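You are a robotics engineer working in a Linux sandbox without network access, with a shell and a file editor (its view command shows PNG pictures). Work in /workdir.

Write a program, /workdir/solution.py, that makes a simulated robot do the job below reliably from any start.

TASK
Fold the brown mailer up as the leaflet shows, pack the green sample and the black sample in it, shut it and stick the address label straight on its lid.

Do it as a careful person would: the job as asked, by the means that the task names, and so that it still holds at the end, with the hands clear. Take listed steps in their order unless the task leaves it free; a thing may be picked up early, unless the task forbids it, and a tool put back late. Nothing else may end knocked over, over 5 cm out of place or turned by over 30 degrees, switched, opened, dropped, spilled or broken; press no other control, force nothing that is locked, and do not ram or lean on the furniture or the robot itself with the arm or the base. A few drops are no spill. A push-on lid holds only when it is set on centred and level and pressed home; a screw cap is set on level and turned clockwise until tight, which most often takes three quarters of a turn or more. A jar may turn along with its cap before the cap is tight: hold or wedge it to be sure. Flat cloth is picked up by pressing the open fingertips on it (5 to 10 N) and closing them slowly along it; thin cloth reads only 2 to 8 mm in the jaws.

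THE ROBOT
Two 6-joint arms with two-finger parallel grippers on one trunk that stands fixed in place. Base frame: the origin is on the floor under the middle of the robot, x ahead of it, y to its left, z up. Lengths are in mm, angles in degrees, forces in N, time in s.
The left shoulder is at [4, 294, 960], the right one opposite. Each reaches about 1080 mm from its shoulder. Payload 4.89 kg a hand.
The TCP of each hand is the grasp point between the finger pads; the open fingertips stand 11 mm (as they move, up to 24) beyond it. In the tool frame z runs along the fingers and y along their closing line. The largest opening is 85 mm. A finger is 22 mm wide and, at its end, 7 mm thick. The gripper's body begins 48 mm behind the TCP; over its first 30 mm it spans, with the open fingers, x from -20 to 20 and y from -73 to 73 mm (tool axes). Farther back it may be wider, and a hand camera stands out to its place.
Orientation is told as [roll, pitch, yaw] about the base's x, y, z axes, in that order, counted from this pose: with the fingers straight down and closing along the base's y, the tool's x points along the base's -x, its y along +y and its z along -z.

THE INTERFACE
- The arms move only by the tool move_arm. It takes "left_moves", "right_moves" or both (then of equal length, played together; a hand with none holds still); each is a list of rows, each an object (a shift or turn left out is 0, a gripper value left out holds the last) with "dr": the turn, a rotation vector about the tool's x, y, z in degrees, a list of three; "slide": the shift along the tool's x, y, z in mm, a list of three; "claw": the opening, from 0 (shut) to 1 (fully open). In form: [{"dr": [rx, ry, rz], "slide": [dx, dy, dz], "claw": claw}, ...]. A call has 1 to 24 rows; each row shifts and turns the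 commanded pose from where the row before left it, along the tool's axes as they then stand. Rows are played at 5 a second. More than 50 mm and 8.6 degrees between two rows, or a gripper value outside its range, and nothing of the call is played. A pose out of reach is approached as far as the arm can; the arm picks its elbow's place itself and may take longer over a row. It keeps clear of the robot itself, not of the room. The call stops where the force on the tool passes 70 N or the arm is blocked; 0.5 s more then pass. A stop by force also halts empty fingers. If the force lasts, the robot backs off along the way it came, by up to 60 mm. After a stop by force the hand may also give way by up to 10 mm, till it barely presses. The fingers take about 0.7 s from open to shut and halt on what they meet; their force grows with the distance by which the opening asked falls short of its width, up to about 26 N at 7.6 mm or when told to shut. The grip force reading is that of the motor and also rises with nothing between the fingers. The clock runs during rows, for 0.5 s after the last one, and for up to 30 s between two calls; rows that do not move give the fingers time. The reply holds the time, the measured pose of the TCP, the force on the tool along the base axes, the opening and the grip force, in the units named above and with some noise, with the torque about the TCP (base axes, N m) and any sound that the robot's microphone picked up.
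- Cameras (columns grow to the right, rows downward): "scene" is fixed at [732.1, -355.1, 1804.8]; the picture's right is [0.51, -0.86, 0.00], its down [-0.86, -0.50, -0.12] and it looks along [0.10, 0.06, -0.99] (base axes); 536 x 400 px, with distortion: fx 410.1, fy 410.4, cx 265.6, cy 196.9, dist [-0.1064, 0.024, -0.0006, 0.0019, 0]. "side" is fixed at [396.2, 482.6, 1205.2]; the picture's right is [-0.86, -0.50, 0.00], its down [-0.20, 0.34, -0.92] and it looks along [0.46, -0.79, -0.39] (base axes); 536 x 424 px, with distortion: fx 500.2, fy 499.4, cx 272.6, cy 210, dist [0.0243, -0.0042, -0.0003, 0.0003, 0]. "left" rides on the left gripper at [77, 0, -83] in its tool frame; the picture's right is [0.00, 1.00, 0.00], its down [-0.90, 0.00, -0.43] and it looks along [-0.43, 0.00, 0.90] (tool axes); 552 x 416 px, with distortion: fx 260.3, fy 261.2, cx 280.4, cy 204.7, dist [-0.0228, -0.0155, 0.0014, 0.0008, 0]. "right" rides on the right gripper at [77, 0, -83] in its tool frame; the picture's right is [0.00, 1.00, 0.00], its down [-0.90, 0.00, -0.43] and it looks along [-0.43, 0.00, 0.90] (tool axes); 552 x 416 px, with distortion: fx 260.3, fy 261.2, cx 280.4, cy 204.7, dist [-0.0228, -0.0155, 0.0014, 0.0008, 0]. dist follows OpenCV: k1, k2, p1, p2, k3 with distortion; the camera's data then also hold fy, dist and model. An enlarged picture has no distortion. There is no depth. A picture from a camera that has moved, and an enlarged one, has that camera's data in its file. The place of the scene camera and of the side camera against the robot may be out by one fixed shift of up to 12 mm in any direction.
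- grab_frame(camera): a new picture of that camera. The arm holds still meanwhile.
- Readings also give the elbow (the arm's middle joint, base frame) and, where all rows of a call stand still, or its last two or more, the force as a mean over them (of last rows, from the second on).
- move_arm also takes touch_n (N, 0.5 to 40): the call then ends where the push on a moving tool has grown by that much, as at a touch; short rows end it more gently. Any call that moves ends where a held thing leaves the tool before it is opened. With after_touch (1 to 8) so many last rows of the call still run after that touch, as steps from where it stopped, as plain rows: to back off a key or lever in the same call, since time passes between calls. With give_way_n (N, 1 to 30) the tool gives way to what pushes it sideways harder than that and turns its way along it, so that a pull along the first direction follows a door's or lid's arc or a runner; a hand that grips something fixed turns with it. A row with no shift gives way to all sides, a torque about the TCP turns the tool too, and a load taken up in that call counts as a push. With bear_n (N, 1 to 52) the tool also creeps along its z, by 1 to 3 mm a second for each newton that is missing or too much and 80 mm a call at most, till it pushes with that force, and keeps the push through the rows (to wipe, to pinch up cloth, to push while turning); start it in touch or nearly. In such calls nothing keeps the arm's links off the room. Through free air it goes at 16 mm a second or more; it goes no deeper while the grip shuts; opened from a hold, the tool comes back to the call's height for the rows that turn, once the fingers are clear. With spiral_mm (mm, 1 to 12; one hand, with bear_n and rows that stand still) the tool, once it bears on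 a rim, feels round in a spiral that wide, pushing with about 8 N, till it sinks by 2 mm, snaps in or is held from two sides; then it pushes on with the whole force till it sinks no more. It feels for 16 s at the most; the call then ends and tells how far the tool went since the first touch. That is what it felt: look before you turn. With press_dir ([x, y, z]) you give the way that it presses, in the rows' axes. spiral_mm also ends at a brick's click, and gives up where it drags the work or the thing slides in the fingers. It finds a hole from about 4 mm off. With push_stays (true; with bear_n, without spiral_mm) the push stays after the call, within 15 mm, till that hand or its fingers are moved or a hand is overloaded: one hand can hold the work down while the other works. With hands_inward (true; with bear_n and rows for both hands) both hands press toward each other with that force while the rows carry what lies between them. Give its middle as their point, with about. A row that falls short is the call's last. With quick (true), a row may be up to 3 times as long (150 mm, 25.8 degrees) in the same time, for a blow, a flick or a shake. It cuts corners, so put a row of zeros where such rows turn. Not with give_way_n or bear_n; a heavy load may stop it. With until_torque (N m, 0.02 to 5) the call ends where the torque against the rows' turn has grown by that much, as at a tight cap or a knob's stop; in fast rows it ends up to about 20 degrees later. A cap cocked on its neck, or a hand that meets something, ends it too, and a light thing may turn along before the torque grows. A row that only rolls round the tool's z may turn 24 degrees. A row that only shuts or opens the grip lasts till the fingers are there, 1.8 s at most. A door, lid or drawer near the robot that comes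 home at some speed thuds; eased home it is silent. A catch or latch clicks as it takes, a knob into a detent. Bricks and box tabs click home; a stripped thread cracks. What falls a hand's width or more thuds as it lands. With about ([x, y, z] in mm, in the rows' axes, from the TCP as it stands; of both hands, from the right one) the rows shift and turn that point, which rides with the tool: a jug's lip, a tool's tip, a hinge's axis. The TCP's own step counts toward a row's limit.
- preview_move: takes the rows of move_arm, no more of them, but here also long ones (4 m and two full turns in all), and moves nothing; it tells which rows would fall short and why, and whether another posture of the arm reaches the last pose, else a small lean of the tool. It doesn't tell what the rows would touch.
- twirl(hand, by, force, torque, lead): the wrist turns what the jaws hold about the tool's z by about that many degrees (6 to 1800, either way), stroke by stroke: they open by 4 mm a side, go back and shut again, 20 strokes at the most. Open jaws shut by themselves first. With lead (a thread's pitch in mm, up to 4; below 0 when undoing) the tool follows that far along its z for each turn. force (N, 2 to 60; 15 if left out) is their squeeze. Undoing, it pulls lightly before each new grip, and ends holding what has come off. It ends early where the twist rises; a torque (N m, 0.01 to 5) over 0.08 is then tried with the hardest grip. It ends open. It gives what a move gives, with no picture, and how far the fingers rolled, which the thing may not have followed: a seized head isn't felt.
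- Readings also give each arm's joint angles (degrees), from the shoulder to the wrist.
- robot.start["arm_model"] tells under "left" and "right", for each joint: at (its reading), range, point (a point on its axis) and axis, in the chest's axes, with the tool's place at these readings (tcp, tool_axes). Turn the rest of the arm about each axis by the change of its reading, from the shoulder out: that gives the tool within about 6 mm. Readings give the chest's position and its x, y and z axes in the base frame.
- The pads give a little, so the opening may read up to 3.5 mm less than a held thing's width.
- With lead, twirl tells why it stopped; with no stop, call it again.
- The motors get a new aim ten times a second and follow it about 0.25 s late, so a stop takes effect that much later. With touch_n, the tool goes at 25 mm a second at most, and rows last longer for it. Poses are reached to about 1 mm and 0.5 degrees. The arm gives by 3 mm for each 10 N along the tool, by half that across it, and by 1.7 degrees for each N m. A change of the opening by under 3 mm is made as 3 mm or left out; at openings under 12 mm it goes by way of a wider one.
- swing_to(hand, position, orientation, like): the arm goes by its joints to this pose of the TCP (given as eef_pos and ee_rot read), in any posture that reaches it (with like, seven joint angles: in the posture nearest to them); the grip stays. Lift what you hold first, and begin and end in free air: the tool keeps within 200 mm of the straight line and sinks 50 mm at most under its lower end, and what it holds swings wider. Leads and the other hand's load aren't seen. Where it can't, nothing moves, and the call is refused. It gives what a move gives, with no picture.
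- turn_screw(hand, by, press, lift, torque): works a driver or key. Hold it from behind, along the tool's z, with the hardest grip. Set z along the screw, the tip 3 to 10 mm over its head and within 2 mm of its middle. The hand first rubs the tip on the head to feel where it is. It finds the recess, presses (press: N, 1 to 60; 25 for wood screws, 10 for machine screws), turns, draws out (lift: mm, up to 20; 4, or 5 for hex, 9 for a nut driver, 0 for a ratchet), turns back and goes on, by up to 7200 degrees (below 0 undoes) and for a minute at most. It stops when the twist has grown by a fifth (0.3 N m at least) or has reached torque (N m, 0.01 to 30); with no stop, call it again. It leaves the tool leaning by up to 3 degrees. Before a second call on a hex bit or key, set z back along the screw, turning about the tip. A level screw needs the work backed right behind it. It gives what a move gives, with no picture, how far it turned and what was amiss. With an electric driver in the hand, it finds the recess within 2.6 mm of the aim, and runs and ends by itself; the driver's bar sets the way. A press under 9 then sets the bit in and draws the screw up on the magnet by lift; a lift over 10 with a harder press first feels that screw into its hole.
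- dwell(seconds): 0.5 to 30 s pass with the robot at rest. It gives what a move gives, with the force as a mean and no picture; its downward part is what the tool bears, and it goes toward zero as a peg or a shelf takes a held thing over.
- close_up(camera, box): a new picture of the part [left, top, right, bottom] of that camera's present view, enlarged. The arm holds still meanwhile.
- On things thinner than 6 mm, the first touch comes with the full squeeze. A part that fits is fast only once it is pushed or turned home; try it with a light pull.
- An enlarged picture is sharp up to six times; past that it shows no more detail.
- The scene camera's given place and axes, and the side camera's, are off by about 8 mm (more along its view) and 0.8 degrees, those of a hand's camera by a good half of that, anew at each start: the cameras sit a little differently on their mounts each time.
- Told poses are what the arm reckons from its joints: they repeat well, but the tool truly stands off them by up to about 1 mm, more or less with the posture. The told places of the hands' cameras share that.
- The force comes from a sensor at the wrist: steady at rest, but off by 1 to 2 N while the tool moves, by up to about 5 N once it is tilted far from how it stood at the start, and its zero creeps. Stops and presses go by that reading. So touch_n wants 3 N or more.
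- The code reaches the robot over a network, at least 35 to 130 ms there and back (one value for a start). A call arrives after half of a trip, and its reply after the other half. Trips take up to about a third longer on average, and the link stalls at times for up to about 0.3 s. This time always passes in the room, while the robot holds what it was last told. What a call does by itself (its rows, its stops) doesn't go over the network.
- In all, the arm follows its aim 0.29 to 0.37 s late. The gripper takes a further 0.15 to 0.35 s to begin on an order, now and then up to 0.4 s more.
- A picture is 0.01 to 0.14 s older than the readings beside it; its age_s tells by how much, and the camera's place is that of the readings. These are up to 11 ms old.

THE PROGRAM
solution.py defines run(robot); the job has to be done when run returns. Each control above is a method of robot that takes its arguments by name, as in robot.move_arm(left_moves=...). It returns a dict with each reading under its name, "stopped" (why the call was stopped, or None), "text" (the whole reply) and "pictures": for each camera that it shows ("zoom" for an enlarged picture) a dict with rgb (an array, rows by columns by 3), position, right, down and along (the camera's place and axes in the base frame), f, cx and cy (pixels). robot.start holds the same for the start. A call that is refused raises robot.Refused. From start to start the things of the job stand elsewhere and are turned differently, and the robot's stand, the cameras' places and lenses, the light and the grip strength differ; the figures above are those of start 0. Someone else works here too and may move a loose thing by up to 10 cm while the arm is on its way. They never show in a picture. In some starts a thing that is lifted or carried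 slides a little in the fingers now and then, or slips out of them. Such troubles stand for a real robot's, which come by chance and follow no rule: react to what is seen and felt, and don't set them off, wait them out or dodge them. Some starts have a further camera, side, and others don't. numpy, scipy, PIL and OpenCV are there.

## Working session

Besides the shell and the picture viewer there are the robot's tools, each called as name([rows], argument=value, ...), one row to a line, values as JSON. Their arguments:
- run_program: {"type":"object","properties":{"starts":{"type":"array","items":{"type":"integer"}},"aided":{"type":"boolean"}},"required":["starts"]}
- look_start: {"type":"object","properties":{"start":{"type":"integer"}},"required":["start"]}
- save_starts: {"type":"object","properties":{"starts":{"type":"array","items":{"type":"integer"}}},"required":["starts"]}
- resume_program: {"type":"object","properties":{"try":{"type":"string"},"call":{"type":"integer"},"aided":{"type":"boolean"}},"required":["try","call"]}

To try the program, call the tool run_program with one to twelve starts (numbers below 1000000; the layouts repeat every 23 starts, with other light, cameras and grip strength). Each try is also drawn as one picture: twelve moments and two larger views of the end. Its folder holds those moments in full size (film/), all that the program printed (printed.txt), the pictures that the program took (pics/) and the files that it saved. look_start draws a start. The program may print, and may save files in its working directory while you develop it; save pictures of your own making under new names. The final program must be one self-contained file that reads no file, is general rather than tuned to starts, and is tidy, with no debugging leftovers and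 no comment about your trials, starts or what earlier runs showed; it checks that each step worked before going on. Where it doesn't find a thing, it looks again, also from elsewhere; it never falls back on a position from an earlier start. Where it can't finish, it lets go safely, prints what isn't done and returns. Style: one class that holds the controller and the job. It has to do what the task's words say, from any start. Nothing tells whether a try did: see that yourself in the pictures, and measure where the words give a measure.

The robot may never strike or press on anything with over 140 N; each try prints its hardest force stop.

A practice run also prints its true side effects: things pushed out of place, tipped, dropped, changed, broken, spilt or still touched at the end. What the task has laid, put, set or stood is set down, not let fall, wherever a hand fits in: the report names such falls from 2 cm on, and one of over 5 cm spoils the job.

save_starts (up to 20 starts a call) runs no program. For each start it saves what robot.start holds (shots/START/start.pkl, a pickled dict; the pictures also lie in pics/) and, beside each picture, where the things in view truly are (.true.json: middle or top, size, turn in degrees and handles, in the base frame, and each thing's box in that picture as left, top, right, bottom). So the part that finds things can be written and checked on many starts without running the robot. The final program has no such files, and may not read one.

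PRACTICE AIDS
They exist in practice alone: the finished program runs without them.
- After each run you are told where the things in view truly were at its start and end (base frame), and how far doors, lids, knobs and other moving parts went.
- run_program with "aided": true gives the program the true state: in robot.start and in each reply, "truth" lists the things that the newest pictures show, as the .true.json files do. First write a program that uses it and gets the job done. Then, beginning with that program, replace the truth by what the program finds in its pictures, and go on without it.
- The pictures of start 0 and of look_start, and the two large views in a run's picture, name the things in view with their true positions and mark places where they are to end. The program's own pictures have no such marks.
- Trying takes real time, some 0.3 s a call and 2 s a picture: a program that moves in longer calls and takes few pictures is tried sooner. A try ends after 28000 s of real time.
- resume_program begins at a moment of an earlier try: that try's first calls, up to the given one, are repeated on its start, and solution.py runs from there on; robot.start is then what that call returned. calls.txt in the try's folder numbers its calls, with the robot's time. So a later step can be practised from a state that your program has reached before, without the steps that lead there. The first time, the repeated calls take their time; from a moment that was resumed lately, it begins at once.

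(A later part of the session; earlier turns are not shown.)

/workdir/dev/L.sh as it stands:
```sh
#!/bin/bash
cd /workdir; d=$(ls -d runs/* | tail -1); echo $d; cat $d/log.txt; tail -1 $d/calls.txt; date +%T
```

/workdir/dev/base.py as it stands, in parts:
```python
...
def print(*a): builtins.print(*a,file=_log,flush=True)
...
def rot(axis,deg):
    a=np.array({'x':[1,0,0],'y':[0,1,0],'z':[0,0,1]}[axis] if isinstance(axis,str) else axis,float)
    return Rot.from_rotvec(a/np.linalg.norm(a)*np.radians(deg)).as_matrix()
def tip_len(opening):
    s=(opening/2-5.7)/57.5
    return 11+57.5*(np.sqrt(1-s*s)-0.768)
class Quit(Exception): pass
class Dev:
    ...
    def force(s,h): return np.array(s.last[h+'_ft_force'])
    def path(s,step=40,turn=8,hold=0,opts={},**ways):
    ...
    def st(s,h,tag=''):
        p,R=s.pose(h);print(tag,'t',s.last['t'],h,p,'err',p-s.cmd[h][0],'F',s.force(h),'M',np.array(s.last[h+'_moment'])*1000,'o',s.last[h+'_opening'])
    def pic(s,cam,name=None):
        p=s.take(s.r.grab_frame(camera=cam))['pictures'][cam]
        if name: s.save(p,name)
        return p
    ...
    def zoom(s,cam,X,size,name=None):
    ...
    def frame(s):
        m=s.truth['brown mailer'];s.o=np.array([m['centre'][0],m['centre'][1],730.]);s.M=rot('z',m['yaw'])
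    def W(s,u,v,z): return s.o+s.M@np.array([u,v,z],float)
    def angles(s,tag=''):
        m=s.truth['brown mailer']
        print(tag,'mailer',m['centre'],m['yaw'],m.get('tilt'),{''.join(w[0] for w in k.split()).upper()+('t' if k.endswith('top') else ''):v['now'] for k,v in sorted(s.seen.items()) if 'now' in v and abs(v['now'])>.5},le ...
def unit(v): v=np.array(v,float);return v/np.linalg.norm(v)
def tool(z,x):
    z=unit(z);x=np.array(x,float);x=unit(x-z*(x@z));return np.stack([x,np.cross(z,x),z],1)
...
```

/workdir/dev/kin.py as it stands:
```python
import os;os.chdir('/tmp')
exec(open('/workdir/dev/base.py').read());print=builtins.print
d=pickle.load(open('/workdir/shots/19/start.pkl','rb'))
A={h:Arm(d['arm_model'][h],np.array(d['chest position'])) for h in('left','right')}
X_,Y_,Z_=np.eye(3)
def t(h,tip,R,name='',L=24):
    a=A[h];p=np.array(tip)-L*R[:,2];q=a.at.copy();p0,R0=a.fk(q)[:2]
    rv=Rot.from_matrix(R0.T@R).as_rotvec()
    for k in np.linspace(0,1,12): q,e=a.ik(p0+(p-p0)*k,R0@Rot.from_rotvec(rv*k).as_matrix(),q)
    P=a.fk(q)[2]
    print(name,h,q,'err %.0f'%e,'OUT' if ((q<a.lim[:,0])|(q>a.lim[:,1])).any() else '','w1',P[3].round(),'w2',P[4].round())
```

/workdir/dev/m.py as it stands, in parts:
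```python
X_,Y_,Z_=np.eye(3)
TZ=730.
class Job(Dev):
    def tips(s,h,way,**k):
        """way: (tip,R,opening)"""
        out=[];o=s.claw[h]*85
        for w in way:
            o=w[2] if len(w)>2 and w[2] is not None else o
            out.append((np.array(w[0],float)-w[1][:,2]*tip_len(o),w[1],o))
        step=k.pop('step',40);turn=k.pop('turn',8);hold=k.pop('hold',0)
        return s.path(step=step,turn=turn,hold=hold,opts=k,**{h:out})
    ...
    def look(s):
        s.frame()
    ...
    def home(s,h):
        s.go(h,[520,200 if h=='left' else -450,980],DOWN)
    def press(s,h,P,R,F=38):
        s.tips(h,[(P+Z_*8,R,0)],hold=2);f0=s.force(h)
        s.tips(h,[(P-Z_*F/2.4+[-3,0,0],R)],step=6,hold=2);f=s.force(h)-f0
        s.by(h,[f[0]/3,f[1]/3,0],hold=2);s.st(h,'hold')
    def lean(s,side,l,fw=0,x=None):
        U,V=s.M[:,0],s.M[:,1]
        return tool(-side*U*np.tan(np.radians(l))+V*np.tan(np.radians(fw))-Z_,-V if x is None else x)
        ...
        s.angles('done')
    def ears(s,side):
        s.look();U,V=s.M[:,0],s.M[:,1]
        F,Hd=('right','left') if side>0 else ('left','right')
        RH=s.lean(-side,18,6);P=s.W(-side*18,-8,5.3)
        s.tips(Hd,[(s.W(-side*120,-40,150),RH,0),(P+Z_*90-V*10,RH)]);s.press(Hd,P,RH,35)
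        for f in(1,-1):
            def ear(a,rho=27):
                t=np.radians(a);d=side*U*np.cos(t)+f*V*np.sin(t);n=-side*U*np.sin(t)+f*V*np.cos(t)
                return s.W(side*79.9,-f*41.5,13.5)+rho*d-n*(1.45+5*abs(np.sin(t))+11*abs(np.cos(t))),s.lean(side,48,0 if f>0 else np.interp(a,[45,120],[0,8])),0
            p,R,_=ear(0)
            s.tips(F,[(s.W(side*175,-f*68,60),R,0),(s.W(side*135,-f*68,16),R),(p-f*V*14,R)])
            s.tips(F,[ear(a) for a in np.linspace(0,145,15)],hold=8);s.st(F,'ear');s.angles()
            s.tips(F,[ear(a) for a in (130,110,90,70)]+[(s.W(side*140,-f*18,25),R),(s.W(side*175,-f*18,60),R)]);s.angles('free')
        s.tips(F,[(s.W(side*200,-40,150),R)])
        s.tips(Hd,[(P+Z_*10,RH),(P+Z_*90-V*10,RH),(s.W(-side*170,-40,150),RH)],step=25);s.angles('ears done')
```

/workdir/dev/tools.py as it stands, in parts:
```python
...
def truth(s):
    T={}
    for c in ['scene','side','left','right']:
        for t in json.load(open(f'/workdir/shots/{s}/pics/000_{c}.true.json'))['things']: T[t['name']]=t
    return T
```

```bash
cd /workdir && cat >> dev/m.py <<'EOF'
    def both(s,F,fw,H,hw,**k):
        f=lambda way:[(np.array(w[0],float)-w[1][:,2]*tip_len(w[2]),w[1],w[2]) for w in way]
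        return s.path(**k,**{F:f(fw),H:f(hw)})
    def chain(s,side):
        s.look();U,V=s.M[:,0],s.M[:,1];tag='R' if side>0 else 'L'
        F,Hd=('right','left') if side>0 else ('left','right')
        RH=s.lean(-side,20,0,-side*U);G=s.W(-side*35,-41.5,30)
        s.tips(Hd,[(G-RH[:,2]*110-V*5,RH,50),(G-V*5,RH,50)],step=30)
        s.tips(Hd,[(G-V*5,RH,20),(G,RH,0)],hold=5);s.st(Hd,'grip');s.angles()
        R=s.lean(side,55)
        s.tips(F,[(s.W(side*245,-6,80),R,0),(s.W(side*235,-6,11),R)])
        s.tips(Hd,[(G+Z_*42,RH)],step=12,hold=2);s.st(Hd,'lifted');s.angles()
        s.tips(F,[(s.W(side*196,-6,11),R)],step=15);s.pic(F,tag+'under');s.angles()
        s.both(F,[(s.W(side*186,-6,42),R,0)],Hd,[(G-Z_*1.5,RH,0)],step=7,hold=2);s.st(Hd,'down');s.angles()
        def two(lo,up):
            lo=s.W(side*lo[0],-6,lo[1]);up=s.W(side*up[0],-6,up[1]);y=unit(lo-up)
            return (lo+up)/2,tool(np.cross(V,y)*side,-V),np.linalg.norm(lo-up)
        s.tips(F,[(s.W(side*u,-6,z),R) for u,z in((170,55),(150,73),(128,85))],step=15);s.angles('raised')
        s.tips(F,[two((126,66),(102,97)),two((120,38),(70,97)),two((100,32),(50,93)),two((84.8,30),(35,89))],step=12,hold=2);s.st(F,'65');s.pic(F,tag+'65');s.angles()
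        for b,lo,up in ((90,(84.8,28),(31,67)),(115,(84.8,25),(37,47)),(140,(84.8,25),(49,32)),(160,(84.8,24),(62,26)),(180,(84.8,24),(75,24))):
            rep=s.tips(F,[two(lo,up)],step=5,hold=3);s.st(F,str(b));s.pic(F,tag+str(b));s.angles()
        p,R,_=two((84.8,24),(75,24))
        s.tips(F,[(p,R,0)],hold=5);s.st(F,'shut');s.angles()
        s.tips(F,[(p,R,30)],hold=4);s.st(F,'open');s.angles()
        s.tips(F,[(p+Z_*70,R),(s.W(side*170,-40,150),R)],step=20);s.angles()
        s.tips(Hd,[(G,RH,30)],hold=4)
        s.tips(Hd,[(G-RH[:,2]*110,RH),(s.W(-side*170,-60,150),RH)]);s.pic('scene');s.angles('chain done')
EOF
cat > dev/r.py <<'EOF'
def run(robot):
    s=Job(robot);s.pic('scene');s.frame();s.angles()
    try:
        s.chain(1)
        s.zoom('scene',s.W(0,0,30),330,'top');s.zoom('side',s.W(0,0,60),330,'side')
    except Quit: pass
EOF
cat dev/base.py dev/m.py dev/r.py > solution.py; python3 -c "import ast;ast.parse(open('solution.py').read())"
```

```text
(no output)
```

resume_program(try="runs/015_start19", call=75, aided=true)

```text
start 19: the program ran to its end; ended at 227 s after 30 calls; force stops 0; side effects: none; picture: runs/016_start19/film.png
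truly, at the start (base frame, mm): brown mailer middle [732.0, -298.0, 731.0], turned 67.0 degrees; green sample middle [799.0, 75.0, 738.0], turned 1.0 degrees; brown mailer inside top [729.0, -297.0, 733.0], turned 67.0 degrees; black sample middle [932.0, 37.0, 738.0], turned 160.0 degrees; address label middle [809.0, -570.0, 806.0], turned -59.0 degrees; brown mailer left lid wing middle [567.0, -329.0, 731.0], turned to 0.0 degrees (shut 90.0, open 0.0); brown mailer left back ear middle [630.0, -361.0, 731.0], turned to 0.0 degrees (shut 90.0, open 0.0); brown mailer left inner wall middle [662.0, -462.0, 731.0], turned to -0.0 degrees (shut 90.0, open 0.0); brown mailer tuck flap middle [543.0, -217.0, 731.0], turned to -0.0 degrees (shut 90.0, open 0.0); brown mailer left wall top middle [675.0, -432.0, 731.0], turned to -0.0 degrees (shut 90.0, open 0.0); brown mailer lid middle [603.0, -243.0, 731.0], turned to -0.0 degrees (shut 90.0, open 0.0); brown mailer left outer wall middle [688.0, -402.0, 731.0], turned to -0.0 degrees (shut 90.0, open 0.0); brown mailer back wall middle [667.0, -270.0, 731.0], turned to -0.0 degrees (shut 90.0, open 0.0); brown mailer left front ear middle [757.0, -415.0, 731.0], turned to -0.0 degrees (shut 90.0, open 0.0); brown mailer right lid wing middle [641.0, -158.0, 731.0], turned to 0.0 degrees (shut 90.0, open 0.0); brown mailer right back ear middle [707.0, -181.0, 731.0], turned to 0.0 degrees (shut 90.0, open 0.0)
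truly, at the end (base frame, mm): brown mailer middle [665.0, -147.0, 731.0], turned -91.0 degrees; green sample middle [799.0, 77.0, 738.0], turned -3.0 degrees; brown mailer inside top [669.0, -147.0, 733.0], turned -91.0 degrees; black sample middle [932.0, 37.0, 738.0], turned 160.0 degrees; address label middle [809.0, -570.0, 806.0], turned -59.0 degrees; brown mailer right lid wing middle [728.0, -241.0, 827.0], turned to 0.0 degrees (shut 90.0, open 0.0); brown mailer right inner wall middle [662.0, -319.0, 753.0], turned to -0.7 degrees (shut 90.0, open 0.0); brown mailer right front ear middle [638.0, -230.0, 760.0], turned to 76.6 degrees (shut 90.0, open 0.0); brown mailer left lid wing middle [732.0, -55.0, 827.0], turned to -0.0 degrees (shut 90.0, open 0.0); brown mailer right wall top middle [662.0, -292.0, 735.0], turned to 31.2 degrees (shut 90.0, open 0.0); brown mailer left front ear middle [641.0, -62.0, 760.0], turned to 75.6 degrees (shut 90.0, open 0.0); brown mailer right back ear middle [695.0, -232.0, 762.0], turned to 74.4 degrees (shut 90.0, open 0.0); brown mailer left inner wall middle [669.0, 31.0, 732.0], turned to 0.0 degrees (shut 90.0, open 0.0); brown mailer right outer wall middle [663.0, -260.0, 732.0], turned to 1.9 degrees (shut 90.0, open 0.0); brown mailer left wall top middle [669.0, -1.0, 732.0], turned to -0.1 degrees (shut 90.0, open 0.0); brown mailer left back ear middle [699.0, -63.0, 762.0], turned to 74.0 degrees (shut 90.0, open 0.0)
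truly, parts that move: brown mailer left lid wing turns from 90 (shut) to 0 (open) degrees: 0 at the start, 0 to 0 on the way, -0 at the end; brown mailer left back ear turns from 90 (shut) to 0 (open) degrees: 0 at the start, -12.6 to 136.8 on the way, 74 at the end; brown mailer left inner wall turns from 90 (shut) to 0 (open) degrees: -0 at the start, -0 to 0.3 on the way, 0 at the end; brown mailer tuck flap turns from 90 (shut) to 0 (open) degrees: -0 at the start, -0 to 1.4 on the way, 1.3 at the end; brown mailer left wall top turns from 90 (shut) to 0 (open) degrees: -0 at the start, -0.1 to 2.8 on the way, -0.1 at the end; brown mailer lid turns from 90 (shut) to 0 (open) degrees: -0 at the start, -0.1 to 9.9 on the way, 0.6 at the end; brown mailer left outer wall turns from 90 (shut) to 0 (open) degrees: -0 at the start, -0.2 to 0.5 on the way, 0.5 at the end; brown mailer back wall turns from 90 (shut) to 0 (open) degrees: -0 at the start, -0 to 142.3 on the way, 76.3 at the end
```

```bash
/workdir/dev/L.sh | cut -c1-250
```

```text
runs/016_start19
 mailer [666.0, -147.0, 731.0] -91.0 0 {'LFE': 75.7, 'RBE': 74.5, 'RFE': 65.4, 'RWTt': 1.2} 16
grip t 193.7 left [ 624.2 -102.   783.9] err [-1.1  1.1  1.3] F [-0.9  0.9  0.1] M [-160.  -90.   30.] o 2.9
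 mailer [665.0, -146.0, 732.0] -91.0 0 {'BW': 77.5, 'FW': 89.8, 'LBE': 74.1, 'LFE': 75.7, 'L': 0.6, 'RBE': 74.4, 'RFE': 65.4} 16
lifted t 197.7 left [ 624.5 -102.4  825.7] err [-0.8  0.7  1.1] F [-1.   0.2 -0.4] M [-50. -70.  20.] o 2.9
 mailer [662.0, -147.0, 758.0] -91.0 22 {'BW': 77.5, 'FW': 68.1, 'LBE': 74.1, 'LFE': 75.7, 'L': 0.6, 'RFE': 65.4, 'RWTt': 1.1} 16
 mailer [662.0, -146.0, 758.0] -91.0 22 {'BW': 77.5, 'FW': 68.1, 'LBE': 74.1, 'LFE': 75.7, 'L': 0.6, 'RFE': 65.4, 'RIW': 1.2, 'ROW': 2.7, 'RWTt': 1.6} 16
down t 201.8 left [ 624.9 -102.5  784.4] err [-0.4  0.6  3.3] F [-2.3  1.   4.9] M [-250. -410.  180.] o 2.9
 mailer [666.0, -147.0, 732.0] -91.0 1 {'BW': 77.2, 'FW': 88.7, 'LBE': 74.1, 'LFE': 75.7, 'L': 0.6, 'RFE': 65.3, 'RIW': 13.4, 'ROW': 13.5, 'RWTt': 16.0} 16
raised mailer [666.0, -147.0, 731.0] -91.0 0 {'BW': 77.1, 'FW': 89.9, 'LBE': 74.1, 'LFE': 75.7, 'RBE': 74.4, 'RFE': 66.3, 'RIW': -0.7, 'ROW': 1.9, 'RWTt': 31.2} 16
65 t 206.7 right [ 658.1 -218.7  798.4] err [-0.7 -1.2 -0.1] F [1.4 0.7 0.8] M [-220.  170.  130.] o 78.3
 mailer [665.0, -147.0, 732.0] -91.0 0 {'BW': 77.0, 'FW': 90.1, 'LBE': 74.1, 'LFE': 75.7, 'L': 0.6, 'RBE': 74.4, 'RFE': 79.1, 'ROW': 1.9, 'RWTt': 31.2} 16
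90 t 208.5 right [ 658.8 -215.7  791.5] err [-0.  -0.7 -0. ] F [1.1 1.2 0.1] M [-220.  170.   80.] o 66.4
 mailer [665.0, -147.0, 732.0] -91.0 0 {'BW': 76.9, 'FW': 90.1, 'LBE': 74.1, 'LFE': 75.7, 'L': 0.6, 'RBE': 74.4, 'RFE': 81.3, 'ROW': 1.9, 'RWTt': 31.2} 16
115 t 210.3 right [ 659.  -217.1  784.7] err [ 0.2 -0.7  0.1] F [1.1 0.7 0.5] M [-190.  180.   70.] o 52.5
 mailer [665.0, -147.0, 732.0] -91.0 0 {'BW': 76.8, 'FW': 90.1, 'LBE': 74.1, 'LFE': 75.6, 'RBE': 74.4, 'RFE': 81.3, 'RIW': -0.7, 'ROW': 1.9, 'RWTt': 31.2} 16
140 t 212.1 right [ 658.1 -219.1  780.8] err [-0.7 -0.9 -0.2] F [ 0.8 -0.1  0.1] M [-30. 140.  10.] o 36.5
 mailer [665.0, -146.0, 732.0] -91.0 0 {'BW': 76.7, 'FW': 90.1, 'LBE': 74.1, 'LFE': 75.6, 'RBE': 74.4, 'RFE': 80.9, 'RIW': -0.7, 'ROW': 1.9, 'RWTt': 31.2} 16
160 t 213.7 right [ 658.7 -222.7  778.9] err [ 0.  -0.3 -0.1] F [ 0.6 -0.1  0.1] M [-40. 110.  10.] o 22.9
 mailer [665.0, -147.0, 731.0] -91.0 0 {'BW': 76.7, 'FW': 90.1, 'LBE': 74.1, 'LFE': 75.6, 'RBE': 74.4, 'RFE': 82.6, 'RIW': -0.7, 'ROW': 1.9, 'RWTt': 31.2} 16
180 t 215.3 right [ 658.8 -227.3  778.1] err [ 0.2 -0.5 -0.2] F [ 0.5 -0.4  0. ] M [ 10.  80. -10.] o 9.3
 mailer [665.0, -147.0, 732.0] -91.0 0 {'BW': 76.6, 'FW': 90.1, 'LBE': 74.1, 'LFE': 75.6, 'RBE': 74.4, 'RFE': 83.2, 'RIW': -0.7, 'ROW': 1.9, 'RWTt': 31.2} 16
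shut t 217.8 right [ 658.7 -226.9  778.1] err [ 0.1 -0.1  0. ] F [ 0.4  2.5 -0.3] M [  50.   70. -110.] o 3.2
 mailer [665.0, -147.0, 731.0] -91.0 0 {'BW': 76.6, 'FW': 90.1, 'LBE': 74.0, 'LFE': 75.6, 'RBE': 74.4, 'RFE': 89.5, 'RIW': -0.7, 'ROW': 1.9, 'RWTt': 31.2} 16
open t 219.9 right [ 658.2 -227.8  776.9] err [-0.4 -1.  -0.7] F [ 0.3 -0.6 -0.1] M [60. 50.  0.] o 29.9
 mailer [665.0, -147.0, 732.0] -91.0 0 {'BW': 76.5, 'FW': 90.1, 'LBE': 74.0, 'LFE': 75.6, 'RBE': 74.4, 'RFE': 76.6, 'RIW': -0.7, 'ROW': 1.9, 'RWTt': 31.2} 16
 mailer [665.0, -147.0, 732.0] -91.0 0 {'BW': 76.4, 'FW': 90.1, 'LBE': 74.0, 'LFE': 75.6, 'L': 0.6, 'RBE': 74.4, 'RFE': 76.6} 16
chain done mailer [665.0, -147.0, 731.0] -91.0 0 {'LBE': 74.0, 'LFE': 75.6, 'RBE': 74.4, 'RFE': 76.6, 'RIW': -0.7, 'ROW': 1.9, 'RWTt': 31.2} 16
105 226.6 s close_up
18:07:39
```

```bash
cd /workdir && python3 - <<'EOF'
s=open('dev/m.py').read()
a=s.index("        R=s.lean(side,55)");b=s.index("        for b,lo,up in")
s=s[:a]+'''        def slide(x):
            nonlocal G
            d=X_*(x-s.o[0]);G=G+d;s.o=s.o+d;s.tips(Hd,[(G,RH)],step=10,hold=1);s.angles('slid')
        slide(EDGE+11)
        R=tool(V*np.cos(np.radians(25))-Z_*np.sin(np.radians(25)),-Z_)
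        def under(th,r=46):
            t=np.radians(th);return s.W(side*(83.3+r*np.cos(t)+9*np.sin(t)),-27,1.45+r*np.sin(t)-11*np.cos(t)),R,0
        s.tips(F,[(s.W(side*135,-90,90),R,0),(s.W(side*135,-75,-26),R),(s.W(side*130,-27,-26),R)]);s.pic(F,tag+'under');s.angles()
        s.tips(F,[under(t) for t in np.linspace(0,84,13)],step=12,hold=8);s.st(F,'up');s.pic(F,tag+'up');s.angles()
        s.tips(F,[under(t) for t in (70,55,40)]+[(under(38)[0]-V*50,R),(s.W(side*200,-90,70),R)],step=25);s.angles('free')
        slide(EDGE+55)
        def two(lo,up):
            lo=s.W(side*lo[0],-6,lo[1]);up=s.W(side*up[0],-6,up[1]);y=unit(lo-up)
            return (lo+up)/2,tool(np.cross(V,y)*side,-V),np.linalg.norm(lo-up)
        s.tips(F,[two((245,45),(213,90)),two((225,25),(193,70))]);s.angles('ready')
        s.tips(F,[two((165,25),(133,70)),two((135,28),(103,73))],step=12);s.angles('a')
        s.tips(F,[two((107,43),(75,88))],step=12);s.angles('b')
        s.tips(F,[two((86,45),(55,90))],step=8);s.angles('c')
        s.tips(F,[two((84.8,30),(35,89))],step=6,hold=2);s.st(F,'65');s.pic(F,tag+'65');s.angles()
'''+s[b:]
s=s.replace("TZ=730.","TZ=730.;EDGE=610.")
open('dev/m.py','w').write(s)
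EOF
cat dev/base.py dev/m.py dev/r.py > solution.py; python3 -c "import ast;ast.parse(open('solution.py').read())"; sed -n 76,82p runs/016_start19/calls.txt
```

```text
76 186.7 s grab_frame
77 191.5 s move_arm
78 193.7 s move_arm
79 195.8 s move_arm
80 197.7 s move_arm
81 199.2 s move_arm
82 199.3 s grab_frame
```

resume_program(try="runs/015_start19", call=75, aided=true)

```text
start 19: the program ran to its end; ended at 198 s after 5 calls; force stops 0; side effects: ml mailer front is still touched; picture: runs/017_start19/film.png
truly, at the start (base frame, mm): brown mailer middle [732.0, -298.0, 731.0], turned 67.0 degrees; green sample middle [799.0, 75.0, 738.0], turned 1.0 degrees; brown mailer inside top [729.0, -297.0, 733.0], turned 67.0 degrees; black sample middle [932.0, 37.0, 738.0], turned 160.0 degrees; address label middle [809.0, -570.0, 806.0], turned -59.0 degrees; brown mailer left lid wing middle [567.0, -329.0, 731.0], turned to 0.0 degrees (shut 90.0, open 0.0); brown mailer left back ear middle [630.0, -361.0, 731.0], turned to 0.0 degrees (shut 90.0, open 0.0); brown mailer left inner wall middle [662.0, -462.0, 731.0], turned to -0.0 degrees (shut 90.0, open 0.0); brown mailer tuck flap middle [543.0, -217.0, 731.0], turned to -0.0 degrees (shut 90.0, open 0.0); brown mailer left wall top middle [675.0, -432.0, 731.0], turned to -0.0 degrees (shut 90.0, open 0.0); brown mailer lid middle [603.0, -243.0, 731.0], turned to -0.0 degrees (shut 90.0, open 0.0); brown mailer left outer wall middle [688.0, -402.0, 731.0], turned to -0.0 degrees (shut 90.0, open 0.0); brown mailer back wall middle [667.0, -270.0, 731.0], turned to -0.0 degrees (shut 90.0, open 0.0); brown mailer left front ear middle [757.0, -415.0, 731.0], turned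 to -0.0 degrees (shut 90.0, open 0.0); brown mailer right lid wing middle [641.0, -158.0, 731.0], turned to 0.0 degrees (shut 90.0, open 0.0); brown mailer right back ear middle [707.0, -181.0, 731.0], turned to 0.0 degrees (shut 90.0, open 0.0)
truly, at the end (base frame, mm): brown mailer middle [620.0, -146.0, 732.0], turned -91.0 degrees; green sample middle [799.0, 77.0, 738.0], turned -3.0 degrees; brown mailer inside top [624.0, -146.0, 733.0], turned -91.0 degrees; black sample middle [932.0, 37.0, 738.0], turned 160.0 degrees; address label middle [809.0, -570.0, 806.0], turned -59.0 degrees; brown mailer front wall middle [579.0, -145.0, 761.0], turned to 89.9 degrees (shut 90.0, open 0.0); brown mailer left front ear middle [598.0, -61.0, 759.0], turned to 75.7 degrees (shut 90.0, open 0.0); brown mailer left back ear middle [653.0, -62.0, 762.0], turned to 74.1 degrees (shut 90.0, open 0.0); brown mailer right front ear middle [593.0, -232.0, 759.0], turned to 65.4 degrees (shut 90.0, open 0.0); brown mailer left outer wall middle [622.0, -33.0, 732.0], turned to 0.1 degrees (shut 90.0, open 0.0); brown mailer back wall middle [668.0, -147.0, 760.0], turned to 77.2 degrees (shut 90.0, open 0.0); brown mailer right wall top middle [617.0, -292.0, 732.0], turned to 1.1 degrees (shut 90.0, open 0.0); brown mailer right outer wall middle [618.0, -259.0, 732.0], turned to 0.0 degrees (shut 90.0, open 0.0); brown mailer lid middle [683.0, -147.0, 828.0], turned to 0.5 degrees (shut 90.0, open 0.0); brown mailer left wall top middle [623.0, 0.0, 732.0], turned to -0.1 degrees (shut 90.0, open 0.0); brown mailer right inner wall middle [617.0, -323.0, 732.0], turned to -0.0 degrees (shut 90.0, open 0.0)
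truly, parts that move: brown mailer left lid wing turns from 90 (shut) to 0 (open) degrees: 0 at the start, 0 to 0 on the way, -0 at the end; brown mailer left back ear turns from 90 (shut) to 0 (open) degrees: 0 at the start, 0 to 74.1 on the way, 74.1 at the end; brown mailer left inner wall turns from 90 (shut) to 0 (open) degrees: -0 at the start, -0 to -0 on the way, 0 at the end; brown mailer tuck flap turns from 90 (shut) to 0 (open) degrees: -0 at the start, -0 to -0 on the way, -0 at the end; brown mailer left wall top turns from 90 (shut) to 0 (open) degrees: -0 at the start, -0.1 to -0 on the way, -0.1 at the end; brown mailer lid turns from 90 (shut) to 0 (open) degrees: -0 at the start, -0 to 0.7 on the way, 0.5 at the end; brown mailer left outer wall turns from 90 (shut) to 0 (open) degrees: -0 at the start, -0 to 0.1 on the way, 0.1 at the end; brown mailer back wall turns from 90 (shut) to 0 (open) degrees: -0 at the start, -0 to 78.4 on the way, 77.2 at the end
```

```bash
/workdir/dev/L.sh | sed "s/'LBE': 7[0-9.]*, //;s/'LFE': 7[0-9.]*, //;s/'L': 0.., //" | cut -c1-250
```

```text
runs/017_start19
 mailer [666.0, -147.0, 731.0] -91.0 0 {'RBE': 74.5, 'RFE': 65.4, 'RWTt': 1.2} 16
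grip t 193.7 left [ 624.6 -102.1  783.3] err [-0.7  1.   0.7] F [-1.1  0.4  0.1] M [-130. -150.   60.] o 2.9
 mailer [665.0, -146.0, 732.0] -91.0 0 {'BW': 77.4, 'FW': 89.9, 'RBE': 74.4, 'RFE': 65.4} 16
slid mailer [620.0, -146.0, 732.0] -91.0 0 {'BW': 77.3, 'FW': 89.9, 'RBE': 74.4, 'RFE': 65.4} 16
  text: right hand out of reach, approached as far as the arm can: row 10 (row 10: joint 4 at its end (1 is at the shoulder); short by 30.0 mm and 0.0 degrees)
SHORT t 198.3 right [ 514.1 -279.7  782.7] err [-55.8  -3.6  68.5] F [ 0.6 -0.7  3.5] M [-10. 550.  80.] o 0.0
[2.5, 64.9, 0.0, 143.5, 273.1, 93.2, 1.7]
80 198.3 s move_arm
18:10:12
```

```bash
cd /workdir && sed -i 's/V\*np.cos(np.radians(25))-Z_\*np.sin(np.radians(25))/V*np.cos(np.radians(40))-Z_*np.sin(np.radians(40))/; s/1.45+r\*np.sin(t)-11\*np.cos(t)/1.45+r*np.sin(t)-17*np.cos(t)/; s/,-75,-26)/,-70,-34)/; s/,-27,-26)/,-27,-34)/' dev/m.py && cat dev/base.py dev/m.py dev/r.py > solution.py; cat > /tmp/c2.py <<'EOF'
exec(open('/workdir/dev/kin.py').read())
def RR(ph,yaw=0):
    ph=np.radians(ph);return rot('z',yaw)@tool(X_*np.cos(ph)-Z_*np.sin(ph),-X_*np.sin(ph)-Z_*np.cos(ph))
for e in (585,610):
  for ph,yaw in((40,0),(35,20),(45,0)):
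    for tip in ([e-60,-285,696],[e-16,-280,696],[e-80,-350,800]): t('right',tip,RR(ph,yaw),'%d %d %s'%(ph,yaw,tip))
EOF
python3 /tmp/c2.py | cut -c1-100
```

```text
40 0 [525, -285, 696] right [  0.2  66.  143.2 259.2  90.2   0.2] err 0  w1 [ 257. -412.  790.] w2 [
40 0 [569, -280, 696] right [  1.1  62.  137.7 249.6  90.9   0.7] err 0  w1 [ 303. -408.  790.] w2 [
40 0 [505, -350, 800] right [-16.   46.5 157.9 253.2  77.8 -10.5] err 0  w1 [ 203. -454.  896.] w2 [
35 20 [525, -285, 696] right [-17.   73.4 144.8 266.9  60.4 -23.4] err 0  w1 [ 220. -462.  773.] w2 
35 20 [569, -280, 696] right [-13.4  67.6 139.2 256.8  63.2 -20.7] err 0  w1 [ 272. -463.  772.] w2 
35 20 [505, -350, 800] right [-35.   53.2 160.7 253.2  47.9 -39.3] err 0  w1 [ 164. -484.  889.] w2 
45 0 [525, -285, 696] right [  0.2  60.4 144.2 249.6  90.2   0.2] err 0  w1 [ 267. -412.  813.] w2 [
45 0 [569, -280, 696] right [  1.1  57.  138.4 240.4  90.8   0.8] err 0  w1 [ 313. -408.  813.] w2 [
45 0 [505, -350, 800] right [-15.   37.4 157.4 238.8  79.5 -10.7] err 0  w1 [ 215. -454.  919.] w2 [
40 0 [550, -285, 696] right [  0.2  63.6 140.3 253.9  90.2   0.1] err 0  w1 [ 282. -412.  790.] w2 [
40 0 [594, -280, 696] right [  1.1  60.6 134.5 245.1  90.8   0.7] err 0  w1 [ 328. -408.  790.] w2 [
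40 0 [530, -350, 800] right [-14.4  43.2 154.  246.3  79.   -9.4] err 0  w1 [ 231. -457.  895.] w2 [
35 20 [550, -285, 696] right [-15.4  69.8 141.8 260.9  61.7 -22.2] err 0  w1 [ 249. -465.  773.] w2 
35 20 [594, -280, 696] right [-12.3  65.4 135.9 251.7  64.1 -19.9] err 0  w1 [ 300. -465.  772.] w2 
35 20 [530, -350, 800] right [-31.3  48.4 156.3 246.4  50.2 -35.6] err 0  w1 [ 195. -494.  886.] w2 
45 0 [550, -285, 696] right [  0.2  58.3 141.1 244.4  90.1   0.2] err 0  w1 [ 292. -412.  813.] w2 [
45 0 [594, -280, 696] right [  1.   55.9 135.1 236.   90.7   0.7] err 0  w1 [ 337. -408.  813.] w2 [
45 0 [530, -350, 800] right [-13.5  35.6 153.4 233.3  80.5  -9.6] err 0  w1 [ 242. -457.  918.] w2 [
```

resume_program(try="runs/015_start19", call=75, aided=true)

```text
start 19: the program ran to its end; ended at 237 s after 35 calls; force stops 0; side effects: ml mailer right inner is still touched; picture: runs/018_start19/film.png
truly, at the start (base frame, mm): brown mailer middle [732.0, -298.0, 731.0], turned 67.0 degrees; green sample middle [799.0, 75.0, 738.0], turned 1.0 degrees; brown mailer inside top [729.0, -297.0, 733.0], turned 67.0 degrees; black sample middle [932.0, 37.0, 738.0], turned 160.0 degrees; address label middle [809.0, -570.0, 806.0], turned -59.0 degrees; brown mailer left lid wing middle [567.0, -329.0, 731.0], turned to 0.0 degrees (shut 90.0, open 0.0); brown mailer left back ear middle [630.0, -361.0, 731.0], turned to 0.0 degrees (shut 90.0, open 0.0); brown mailer left inner wall middle [662.0, -462.0, 731.0], turned to -0.0 degrees (shut 90.0, open 0.0); brown mailer tuck flap middle [543.0, -217.0, 731.0], turned to -0.0 degrees (shut 90.0, open 0.0); brown mailer left wall top middle [675.0, -432.0, 731.0], turned to -0.0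 degrees (shut 90.0, open 0.0); brown mailer lid middle [603.0, -243.0, 731.0], turned to -0.0 degrees (shut 90.0, open 0.0); brown mailer left outer wall middle [688.0, -402.0, 731.0], turned to -0.0 degrees (shut 90.0, open 0.0); brown mailer back wall middle [667.0, -270.0, 731.0], turned to -0.0 degrees (shut 90.0, open 0.0); brown mailer left front ear middle [757.0, -415.0, 731.0], turned to -0.0 degrees (shut 90.0, open 0.0); brown mailer right lid wing middle [641.0, -158.0, 731.0], turned to 0.0 degrees (shut 90.0, open 0.0); brown mailer right back ear middle [707.0, -181.0, 731.0], turned to 0.0 degrees (shut 90.0, open 0.0)
truly, at the end (base frame, mm): brown mailer middle [670.0, -114.0, 731.0], turned -92.0 degrees; green sample middle [799.0, 77.0, 738.0], turned -3.0 degrees; brown mailer inside top [674.0, -114.0, 733.0], turned -92.0 degrees; black sample middle [932.0, 37.0, 738.0], turned 160.0 degrees; address label middle [809.0, -570.0, 806.0], turned -59.0 degrees; brown mailer right inner wall middle [667.0, -231.0, 816.0], turned to -55.5 degrees (shut 90.0, open 0.0); brown mailer right wall top middle [667.0, -223.0, 786.0], turned to 63.3 degrees (shut 90.0, open 0.0); brown mailer right outer wall middle [668.0, -211.0, 758.0], turned to 61.9 degrees (shut 90.0, open 0.0); brown mailer right lid wing middle [735.0, -208.0, 826.0], turned to 0.0 degrees (shut 90.0, open 0.0); brown mailer right front ear middle [642.0, -195.0, 760.0], turned to 84.5 degrees (shut 90.0, open 0.0); brown mailer right back ear middle [700.0, -198.0, 763.0], turned to 78.4 degrees (shut 90.0, open 0.0); brown mailer lid middle [738.0, -116.0, 827.0], turned to 0.4 degrees (shut 90.0, open 0.0); brown mailer front wall middle [627.0, -113.0, 761.0], turned to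 86.3 degrees (shut 90.0, open 0.0); brown mailer back wall middle [720.0, -115.0, 760.0], turned to 74.4 degrees (shut 90.0, open 0.0); brown mailer tuck flap middle [755.0, -116.0, 890.0], turned to 1.2 degrees (shut 90.0, open 0.0); brown mailer left front ear middle [646.0, -29.0, 760.0], turned to 75.6 degrees (shut 90.0, open 0.0)
truly, parts that move: brown mailer left lid wing turns from 90 (shut) to 0 (open) degrees: 0 at the start, 0 to 0 on the way, -0 at the end; brown mailer left back ear turns from 90 (shut) to 0 (open) degrees: 0 at the start, 0 to 74.1 on the way, 74 at the end; brown mailer left inner wall turns from 90 (shut) to 0 (open) degrees: -0 at the start, -0 to 0.1 on the way, 0.1 at the end; brown mailer tuck flap turns from 90 (shut) to 0 (open) degrees: -0 at the start, -0 to 1.2 on the way, 1.2 at the end; brown mailer left wall top turns from 90 (shut) to 0 (open) degrees: -0 at the start, -0.1 to 0.1 on the way, 0.1 at the end; brown mailer lid turns from 90 (shut) to 0 (open) degrees: -0 at the start, -0 to 0.7 on the way, 0.4 at the end; brown mailer left outer wall turns from 90 (shut) to 0 (open) degrees: -0 at the start, -0 to 17.1 on the way, 4.1 at the end; brown mailer back wall turns from 90 (shut) to 0 (open) degrees: -0 at the start, -0 to 78.4 on the way, 74.4 at the end
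```

```bash
/workdir/dev/L.sh | sed "s/'LBE': 7[0-9.]*, //;s/'LFE': 7[0-9.]*, //;s/'L': 0.., //" | cut -c1-250
```

```text
runs/018_start19
 mailer [666.0, -147.0, 731.0] -91.0 0 {'RBE': 74.5, 'RFE': 65.4, 'RWTt': 1.2} 16
grip t 193.7 left [ 624.2 -102.   783.9] err [-1.1  1.1  1.3] F [-0.9  0.9  0.1] M [-160.  -90.   30.] o 2.9
 mailer [665.0, -146.0, 732.0] -91.0 0 {'BW': 77.5, 'FW': 89.8, 'RBE': 74.4, 'RFE': 65.4} 16
slid mailer [620.0, -146.0, 732.0] -91.0 0 {'BW': 77.5, 'FW': 90.0, 'RBE': 74.4, 'RFE': 65.4} 16
 mailer [620.0, -146.0, 732.0] -91.0 0 {'BW': 77.4, 'FW': 90.0, 'RBE': 74.4, 'RFE': 65.4, 'RWTt': 1.1} 16
up t 203.9 right [ 572.9 -246.6  789.9] err [-1.  -3.3 -1. ] F [-4.  -9.3 -2.4] M [ -30.  440. -120.] o 0.0
 mailer [630.0, -148.0, 756.0] -87.0 17 {'BW': 77.4, 'FW': 88.8, 'LOW': 17.1, 'RBE': 74.4, 'RFE': 67.0, 'ROW': 13.6, 'RWTt': 1.1} 16
free mailer [622.0, -153.0, 751.0] -92.0 13 {'BW': 77.3, 'FW': 91.0, 'LOW': 13.4, 'RFE': 66.6, 'RWTt': 1.1} 16
slid mailer [663.0, -153.0, 748.0] -91.0 12 {'BW': 77.2, 'FW': 90.6, 'LOW': 11.9, 'RBE': 74.4, 'RFE': 66.6} 16
ready mailer [664.0, -153.0, 748.0] -91.0 12 {'BW': 77.2, 'FW': 90.5, 'LOW': 11.6, 'ROW': 5.8, 'RWTt': 1.1} 16
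a mailer [665.0, -146.0, 739.0] -91.0 5 {'BW': 77.2, 'FW': 90.1, 'LOW': 5.2, 'RBE': 74.4, 'RFE': 66.6, 'RIW': 13.8, 'ROW': 9.8, 'RWTt': 15.6} 16
b mailer [664.0, -141.0, 734.0] -91.0 2 {'BW': 76.2, 'FW': 89.4, 'LOW': 4.5, 'RBE': 75.4, 'RFE': 85.0, 'RIW': -4.9, 'ROW': 53.0, 'RWTt': -3.5} 16
c mailer [664.0, -143.0, 734.0] -91.0 2 {'BW': 74.7, 'FW': 88.8, 'LOW': 4.5, 'RBE': 89.1, 'RFE': 89.3, 'RIW': -46.9, 'ROW': 89.4, 'RWTt': -17.3} 16
65 t 218.5 right [ 660.  -225.   802.9] err [ 2.2 -7.5  4.4] F [  2.7 -15.6   8.7] M [-280.  140.  200.] o 78.0
 mailer [665.0, -139.0, 734.0] -91.0 2 {'BW': 74.7, 'FW': 88.5, 'LOW': 4.5, 'RBE': 93.7, 'RFE': 115.2, 'RIW': -99.0, 'ROW': 91.3, 'RWTt': 31.3} 16
90 t 220.3 right [ 659.8 -222.2  797.3] err [ 2.  -7.2  5.8] F [  1.4 -15.4  12.5] M [-170.  110.  130.] o 66.7
 mailer [665.0, -139.0, 734.0] -91.0 1 {'BW': 74.7, 'FW': 89.0, 'LOW': 4.5, 'RBE': 93.8, 'RFE': 116.4, 'RIW': -136.2, 'ROW': 91.3, 'RWTt': 79.9} 16
115 t 222.1 right [ 659.8 -224.4  793.1] err [ 2.  -8.   8.5] F [  0.  -18.1  17.5] M [-10. 100.  70.] o 53.1
 mailer [665.0, -139.0, 733.0] -90.0 1 {'BW': 74.7, 'FW': 89.4, 'LOW': 4.5, 'RBE': 94.0, 'RFE': 116.9, 'RIW': -140.0, 'ROW': 91.4, 'RWTt': 89.4} 16
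140 t 223.9 right [ 660.4 -224.9  793.8] err [ 2.6 -6.7 12.8] F [ -0.3 -16.9  27.8] M [ 210.  -70. -190.] o 41.2
 mailer [665.0, -138.0, 733.0] -90.0 1 {'BW': 74.6, 'FW': 89.7, 'LOW': 4.4, 'RBE': 93.1, 'RFE': 113.6, 'RIW': -135.0, 'ROW': 91.2, 'RWTt': 97.8} 16
160 t 225.5 right [ 661.1 -228.   793.3] err [ 3.4 -5.6 14.3] F [  0.4 -16.3  30.3] M [ 340.  -40. -180.] o 36.5
 mailer [665.0, -138.0, 733.0] -90.0 1 {'BW': 74.6, 'FW': 90.1, 'LOW': 4.4, 'RBE': 91.2, 'RFE': 96.3, 'RIW': -132.6, 'ROW': 90.7, 'RWTt': 99.4} 16
180 t 227.2 right [ 661.2 -228.7  794.2] err [ 3.6 -1.9 15.9] F [-0.9 -6.8 34.6] M [ 360. -180. -150.] o 36.0
 mailer [665.0, -138.0, 734.0] -89.0 2 {'BW': 74.6, 'FW': 90.1, 'LOW': 4.4, 'RBE': 90.6, 'RFE': 93.2, 'RIW': -127.4, 'ROW': 90.6, 'RWTt': 99.7} 16
shut t 229.2 right [ 661.4 -228.9  794.2] err [ 3.8 -2.1 16.1] F [-0.8 -7.4 34.9] M [ 370. -220. -130.] o 36.5
 mailer [665.0, -139.0, 734.0] -89.0 2 {'BW': 74.6, 'FW': 90.2, 'LOW': 4.4, 'RBE': 90.6, 'RFE': 92.7, 'RIW': -127.3, 'ROW': 90.5, 'RWTt': 99.7} 16
open t 230.9 right [ 661.4 -229.5  793.8] err [ 3.8 -2.7 16.2] F [ 0.1 -8.6 34.9] M [ 390. -180. -180.] o 36.5
 mailer [665.0, -139.0, 734.0] -89.0 2 {'BW': 74.6, 'FW': 90.3, 'LOW': 4.4, 'RBE': 91.1, 'RFE': 92.5, 'RIW': -129.9, 'ROW': 90.7, 'RWTt': 101.5} 16
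  text: stopped in row 4 (right hand): the held thing left the tool; the commanded pose is now the measured one
  stopped: stopped in row 4 (right hand): the held thing left the tool; the commanded pose is now the
 mailer [664.0, -144.0, 734.0] -91.0 3 {'BW': 74.4, 'FW': 87.1, 'LOW': 4.4, 'RBE': 84.6, 'RFE': 87.3, 'RIW': -56.3, 'ROW': 77.2, 'RWTt': 63.6} 16
chain done mailer [670.0, -114.0, 731.0] -92.0 0 {'BW': 74.4, 'FW': 86.3, 'RBE': 78.5, 'RFE': 84.5, 'RIW': -55.5, 'ROW': 62.1, 'RWTt': 63.3, 'TF': 1.2} 16
110 236.8 s close_up
18:12:09
```

```bash
cd /workdir
grep grab runs/015_start19/calls.txt; python3 - <<'EOF'
s=open('dev/m.py').read()
s=s[:s.index("    def ears(")]+'''    def hold(s,side):
        s.look();h='left' if side>0 else 'right'
        RH=s.lean(-side,12,8);P=s.W(-side*5,4,4.5);s.held=(h,P,RH,side)
        s.tips(h,[(s.W(-side*120,-40,150),RH,0),(P-RH[:,2]*100,RH)]);s.press(h,P,RH,32)
    def unhold(s):
        h,P,RH,side=s.held
        s.tips(h,[(P-RH[:,2]*10,RH),(P-RH[:,2]*100,RH),(s.W(-side*170,-40,150),RH)],step=25)
    def ears(s,side):
        s.look();U,V=s.M[:,0],s.M[:,1]
        F='right' if side>0 else 'left'
        for f in(1,-1):
            def ear(a,rho=27):
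                t=np.radians(a);d=side*U*np.cos(t)+f*V*np.sin(t);n=-side*U*np.sin(t)+f*V*np.cos(t)
                return s.W(side*79.9,-f*45,13.5)+rho*d-n*(1.45+5*abs(np.sin(t))+11*abs(np.cos(t))),s.lean(side,48,0 if f>0 else np.interp(a,[45,120],[0,8])),0
            p,R,_=ear(0)
            s.tips(F,[(s.W(side*175,-f*73,60),R,0),(s.W(side*135,-f*73,16),R),(p-f*V*15,R)])
            s.tips(F,[ear(a) for a in np.linspace(0,158,12)],hold=12);s.st(F,'ear');s.angles()
            s.tips(F,[ear(a) for a in (135,110,90,70)]+[(s.W(side*140,-f*21,25),R),(s.W(side*175,-f*21,60),R)]);s.angles('free')
        s.tips(F,[(s.W(side*200,-40,120),R)])
    def outer(s,side):
        s.look();U,V=s.M[:,0],s.M[:,1];F='right' if side>0 else 'left';tag=F[0]
        R=tool(V*np.cos(np.radians(40))-Z_*np.sin(np.radians(40)),-Z_)
        def under(th,r=46):
            t=np.radians(th);return s.W(side*(83.3+r*np.cos(t)+9*np.sin(t)),-34,1.45+r*np.sin(t)-13*np.cos(t)),R,0
        s.tips(F,[(s.W(side*150,-80,90),R,0),(s.W(side*135,-70,-28),R),(s.W(side*130,-34,-28),R)])
        s.tips(F,[under(t) for t in np.linspace(0,36,5)],step=12,hold=1);s.st(F,'up');s.pic(F,tag+'half');s.angles()
        s.tips(F,[under(t) for t in np.linspace(43,84,6)],step=12,hold=8);s.st(F,'up');s.pic(F,tag+'up');s.angles()
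        s.tips(F,[under(t) for t in (70,55,40)]+[(under(38)[0]-V*40,R),(s.W(side*200,-80,100),R)],step=25);s.angles('free')
    def seize(s,side):
        s.look();U,V=s.M[:,0],s.M[:,1];h='left' if side>0 else 'right'
        RH=s.lean(-side,22,0,-side*U);G=s.W(-side*10,-41.5,30);s.held=(h,G,RH,side)
        s.tips(h,[(G-RH[:,2]*110-V*5,RH,50),(G-V*5,RH,50)],step=30)
        s.tips(h,[(G-V*5,RH,20),(G,RH,0)],hold=5);s.st(h,'grip');s.angles()
    def slide(s,x,y):
        h,G,RH,side=s.held;M=rot('z',-90);Q=M@s.M.T;o=np.array([x,y,TZ])
        G=o+Q@(G-s.o);RH=Q@RH;s.o=o;s.M=M;s.held=(h,G,RH,side)
        s.tips(h,[(G,RH)],step=10,hold=1);s.angles('slid')
    def unseize(s):
        h,G,RH,side=s.held
        s.tips(h,[(G,RH,30)],hold=4)
        s.tips(h,[(G-RH[:,2]*110,RH)])
    def inner(s,side):
        s.look();U,V=s.M[:,0],s.M[:,1];F='right' if side>0 else 'left';tag=F[0]
        def two(lo,up):
            lo=s.W(side*lo[0],-6,lo[1]);up=s.W(side*up[0],-6,up[1]);y=unit(lo-up)
            return (lo+up)/2,tool(np.cross(V,y)*side,-V),np.linalg.norm(lo-up)
        s.tips(F,[two((245,55),(213,100)),two((225,25),(193,70))]);s.pic(F,tag+'ready');s.angles('ready')
        s.tips(F,[two((165,25),(133,70)),two((135,28),(103,73))],step=12);s.angles('a')
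        s.tips(F,[two((107,43),(75,88))],step=12);s.angles('b')
        s.tips(F,[two((86,45),(55,90))],step=8);s.angles('c')
        s.tips(F,[two((84.8,30),(35,89))],step=6,hold=2);s.st(F,'65');s.pic(F,tag+'65');s.angles()
        if s.truth[F+' inner wall']['now']<0: raise Quit()
        for b,lo,up in ((90,(84.8,28),(31,67)),(115,(84.8,25),(37,47)),(140,(84.8,25),(49,32)),(160,(84.8,24),(62,26)),(180,(84.8,24),(75,24))):
            rep=s.tips(F,[two(lo,up)],step=5,hold=3);s.st(F,str(b));s.pic(F,tag+str(b));s.angles()
        p,R,_=two((84.8,24),(75,24))
        s.tips(F,[(p,R,0)],hold=5);s.st(F,'shut');s.angles()
        s.tips(F,[(p,R,30)],hold=4);s.st(F,'open');s.angles()
        s.tips(F,[(p+Z_*70,R),(s.W(side*170,-40,150),R)],step=20);s.angles()
'''
open('dev/m.py','w').write(s)
s=open('dev/base.py').read()
s=s.replace("if 'now' in v and abs(v['now'])>.5},len(s.seen))","if 'now' in v and abs(v['now'])>2})").replace("""{''.join(w[0] for w in k.split()).upper()+('t' if k.endswith('top') else ''):v['now'] for k,v in sorted(s.seen.items()) if 'now' in v and abs(v['now'])>2}""","""' '.join(''.join(w[0] for w in k.split()).upper()+'=%.0f'%v['now'] for k,v in sorted(s.seen.items()) if 'now' in v and abs(v['now'])>2)""").replace("print(tag,'mailer',m['centre'],m['yaw'],m.get('tilt'),","print('   ',tag,'[%d %d %d yaw %d tilt %d]'%(*m['centre'],m['yaw'],m.get('tilt')),").replace("""print(tag,'t',s.last['t'],h,p,'err',p-s.cmd[h][0],'F',s.force(h),'M',np.array(s.last[h+'_moment'])*1000,'o',s.last[h+'_opening'])""","""print(tag,'t',s.last['t'],h[0],'err',p-s.cmd[h][0],'F',s.force(h),'o',s.last[h+'_opening'])""")
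open('dev/base.py','w').write(s)
EOF
cat > dev/r.py <<'EOF'
def run(robot):
    s=Job(robot);s.pic('scene');s.frame();s.angles()
    try:
        s.seize(1);s.slide(EDGE+21,-150);s.unseize()
        s.hold(1);s.ears(1);s.unhold()
        s.hold(-1);s.ears(-1);s.outer(-1);s.unhold()
        s.hold(1);s.outer(1);s.unhold();s.pic('scene')
        s.seize(1);s.slide(EDGE+60,-150);s.inner(1);s.unseize();s.home('left');s.pic('scene');s.angles()
    except Quit: pass
    s.zoom('scene',s.W(0,0,30),330,'top');s.zoom('side',s.W(0,0,60),330,'side')
EOF
cat dev/base.py dev/m.py dev/r.py > solution.py; python3 -c "import ast;ast.parse(open('solution.py').read())"
```

```text
9 16.6 s grab_frame
50 121.5 s grab_frame
75 186.6 s grab_frame
```

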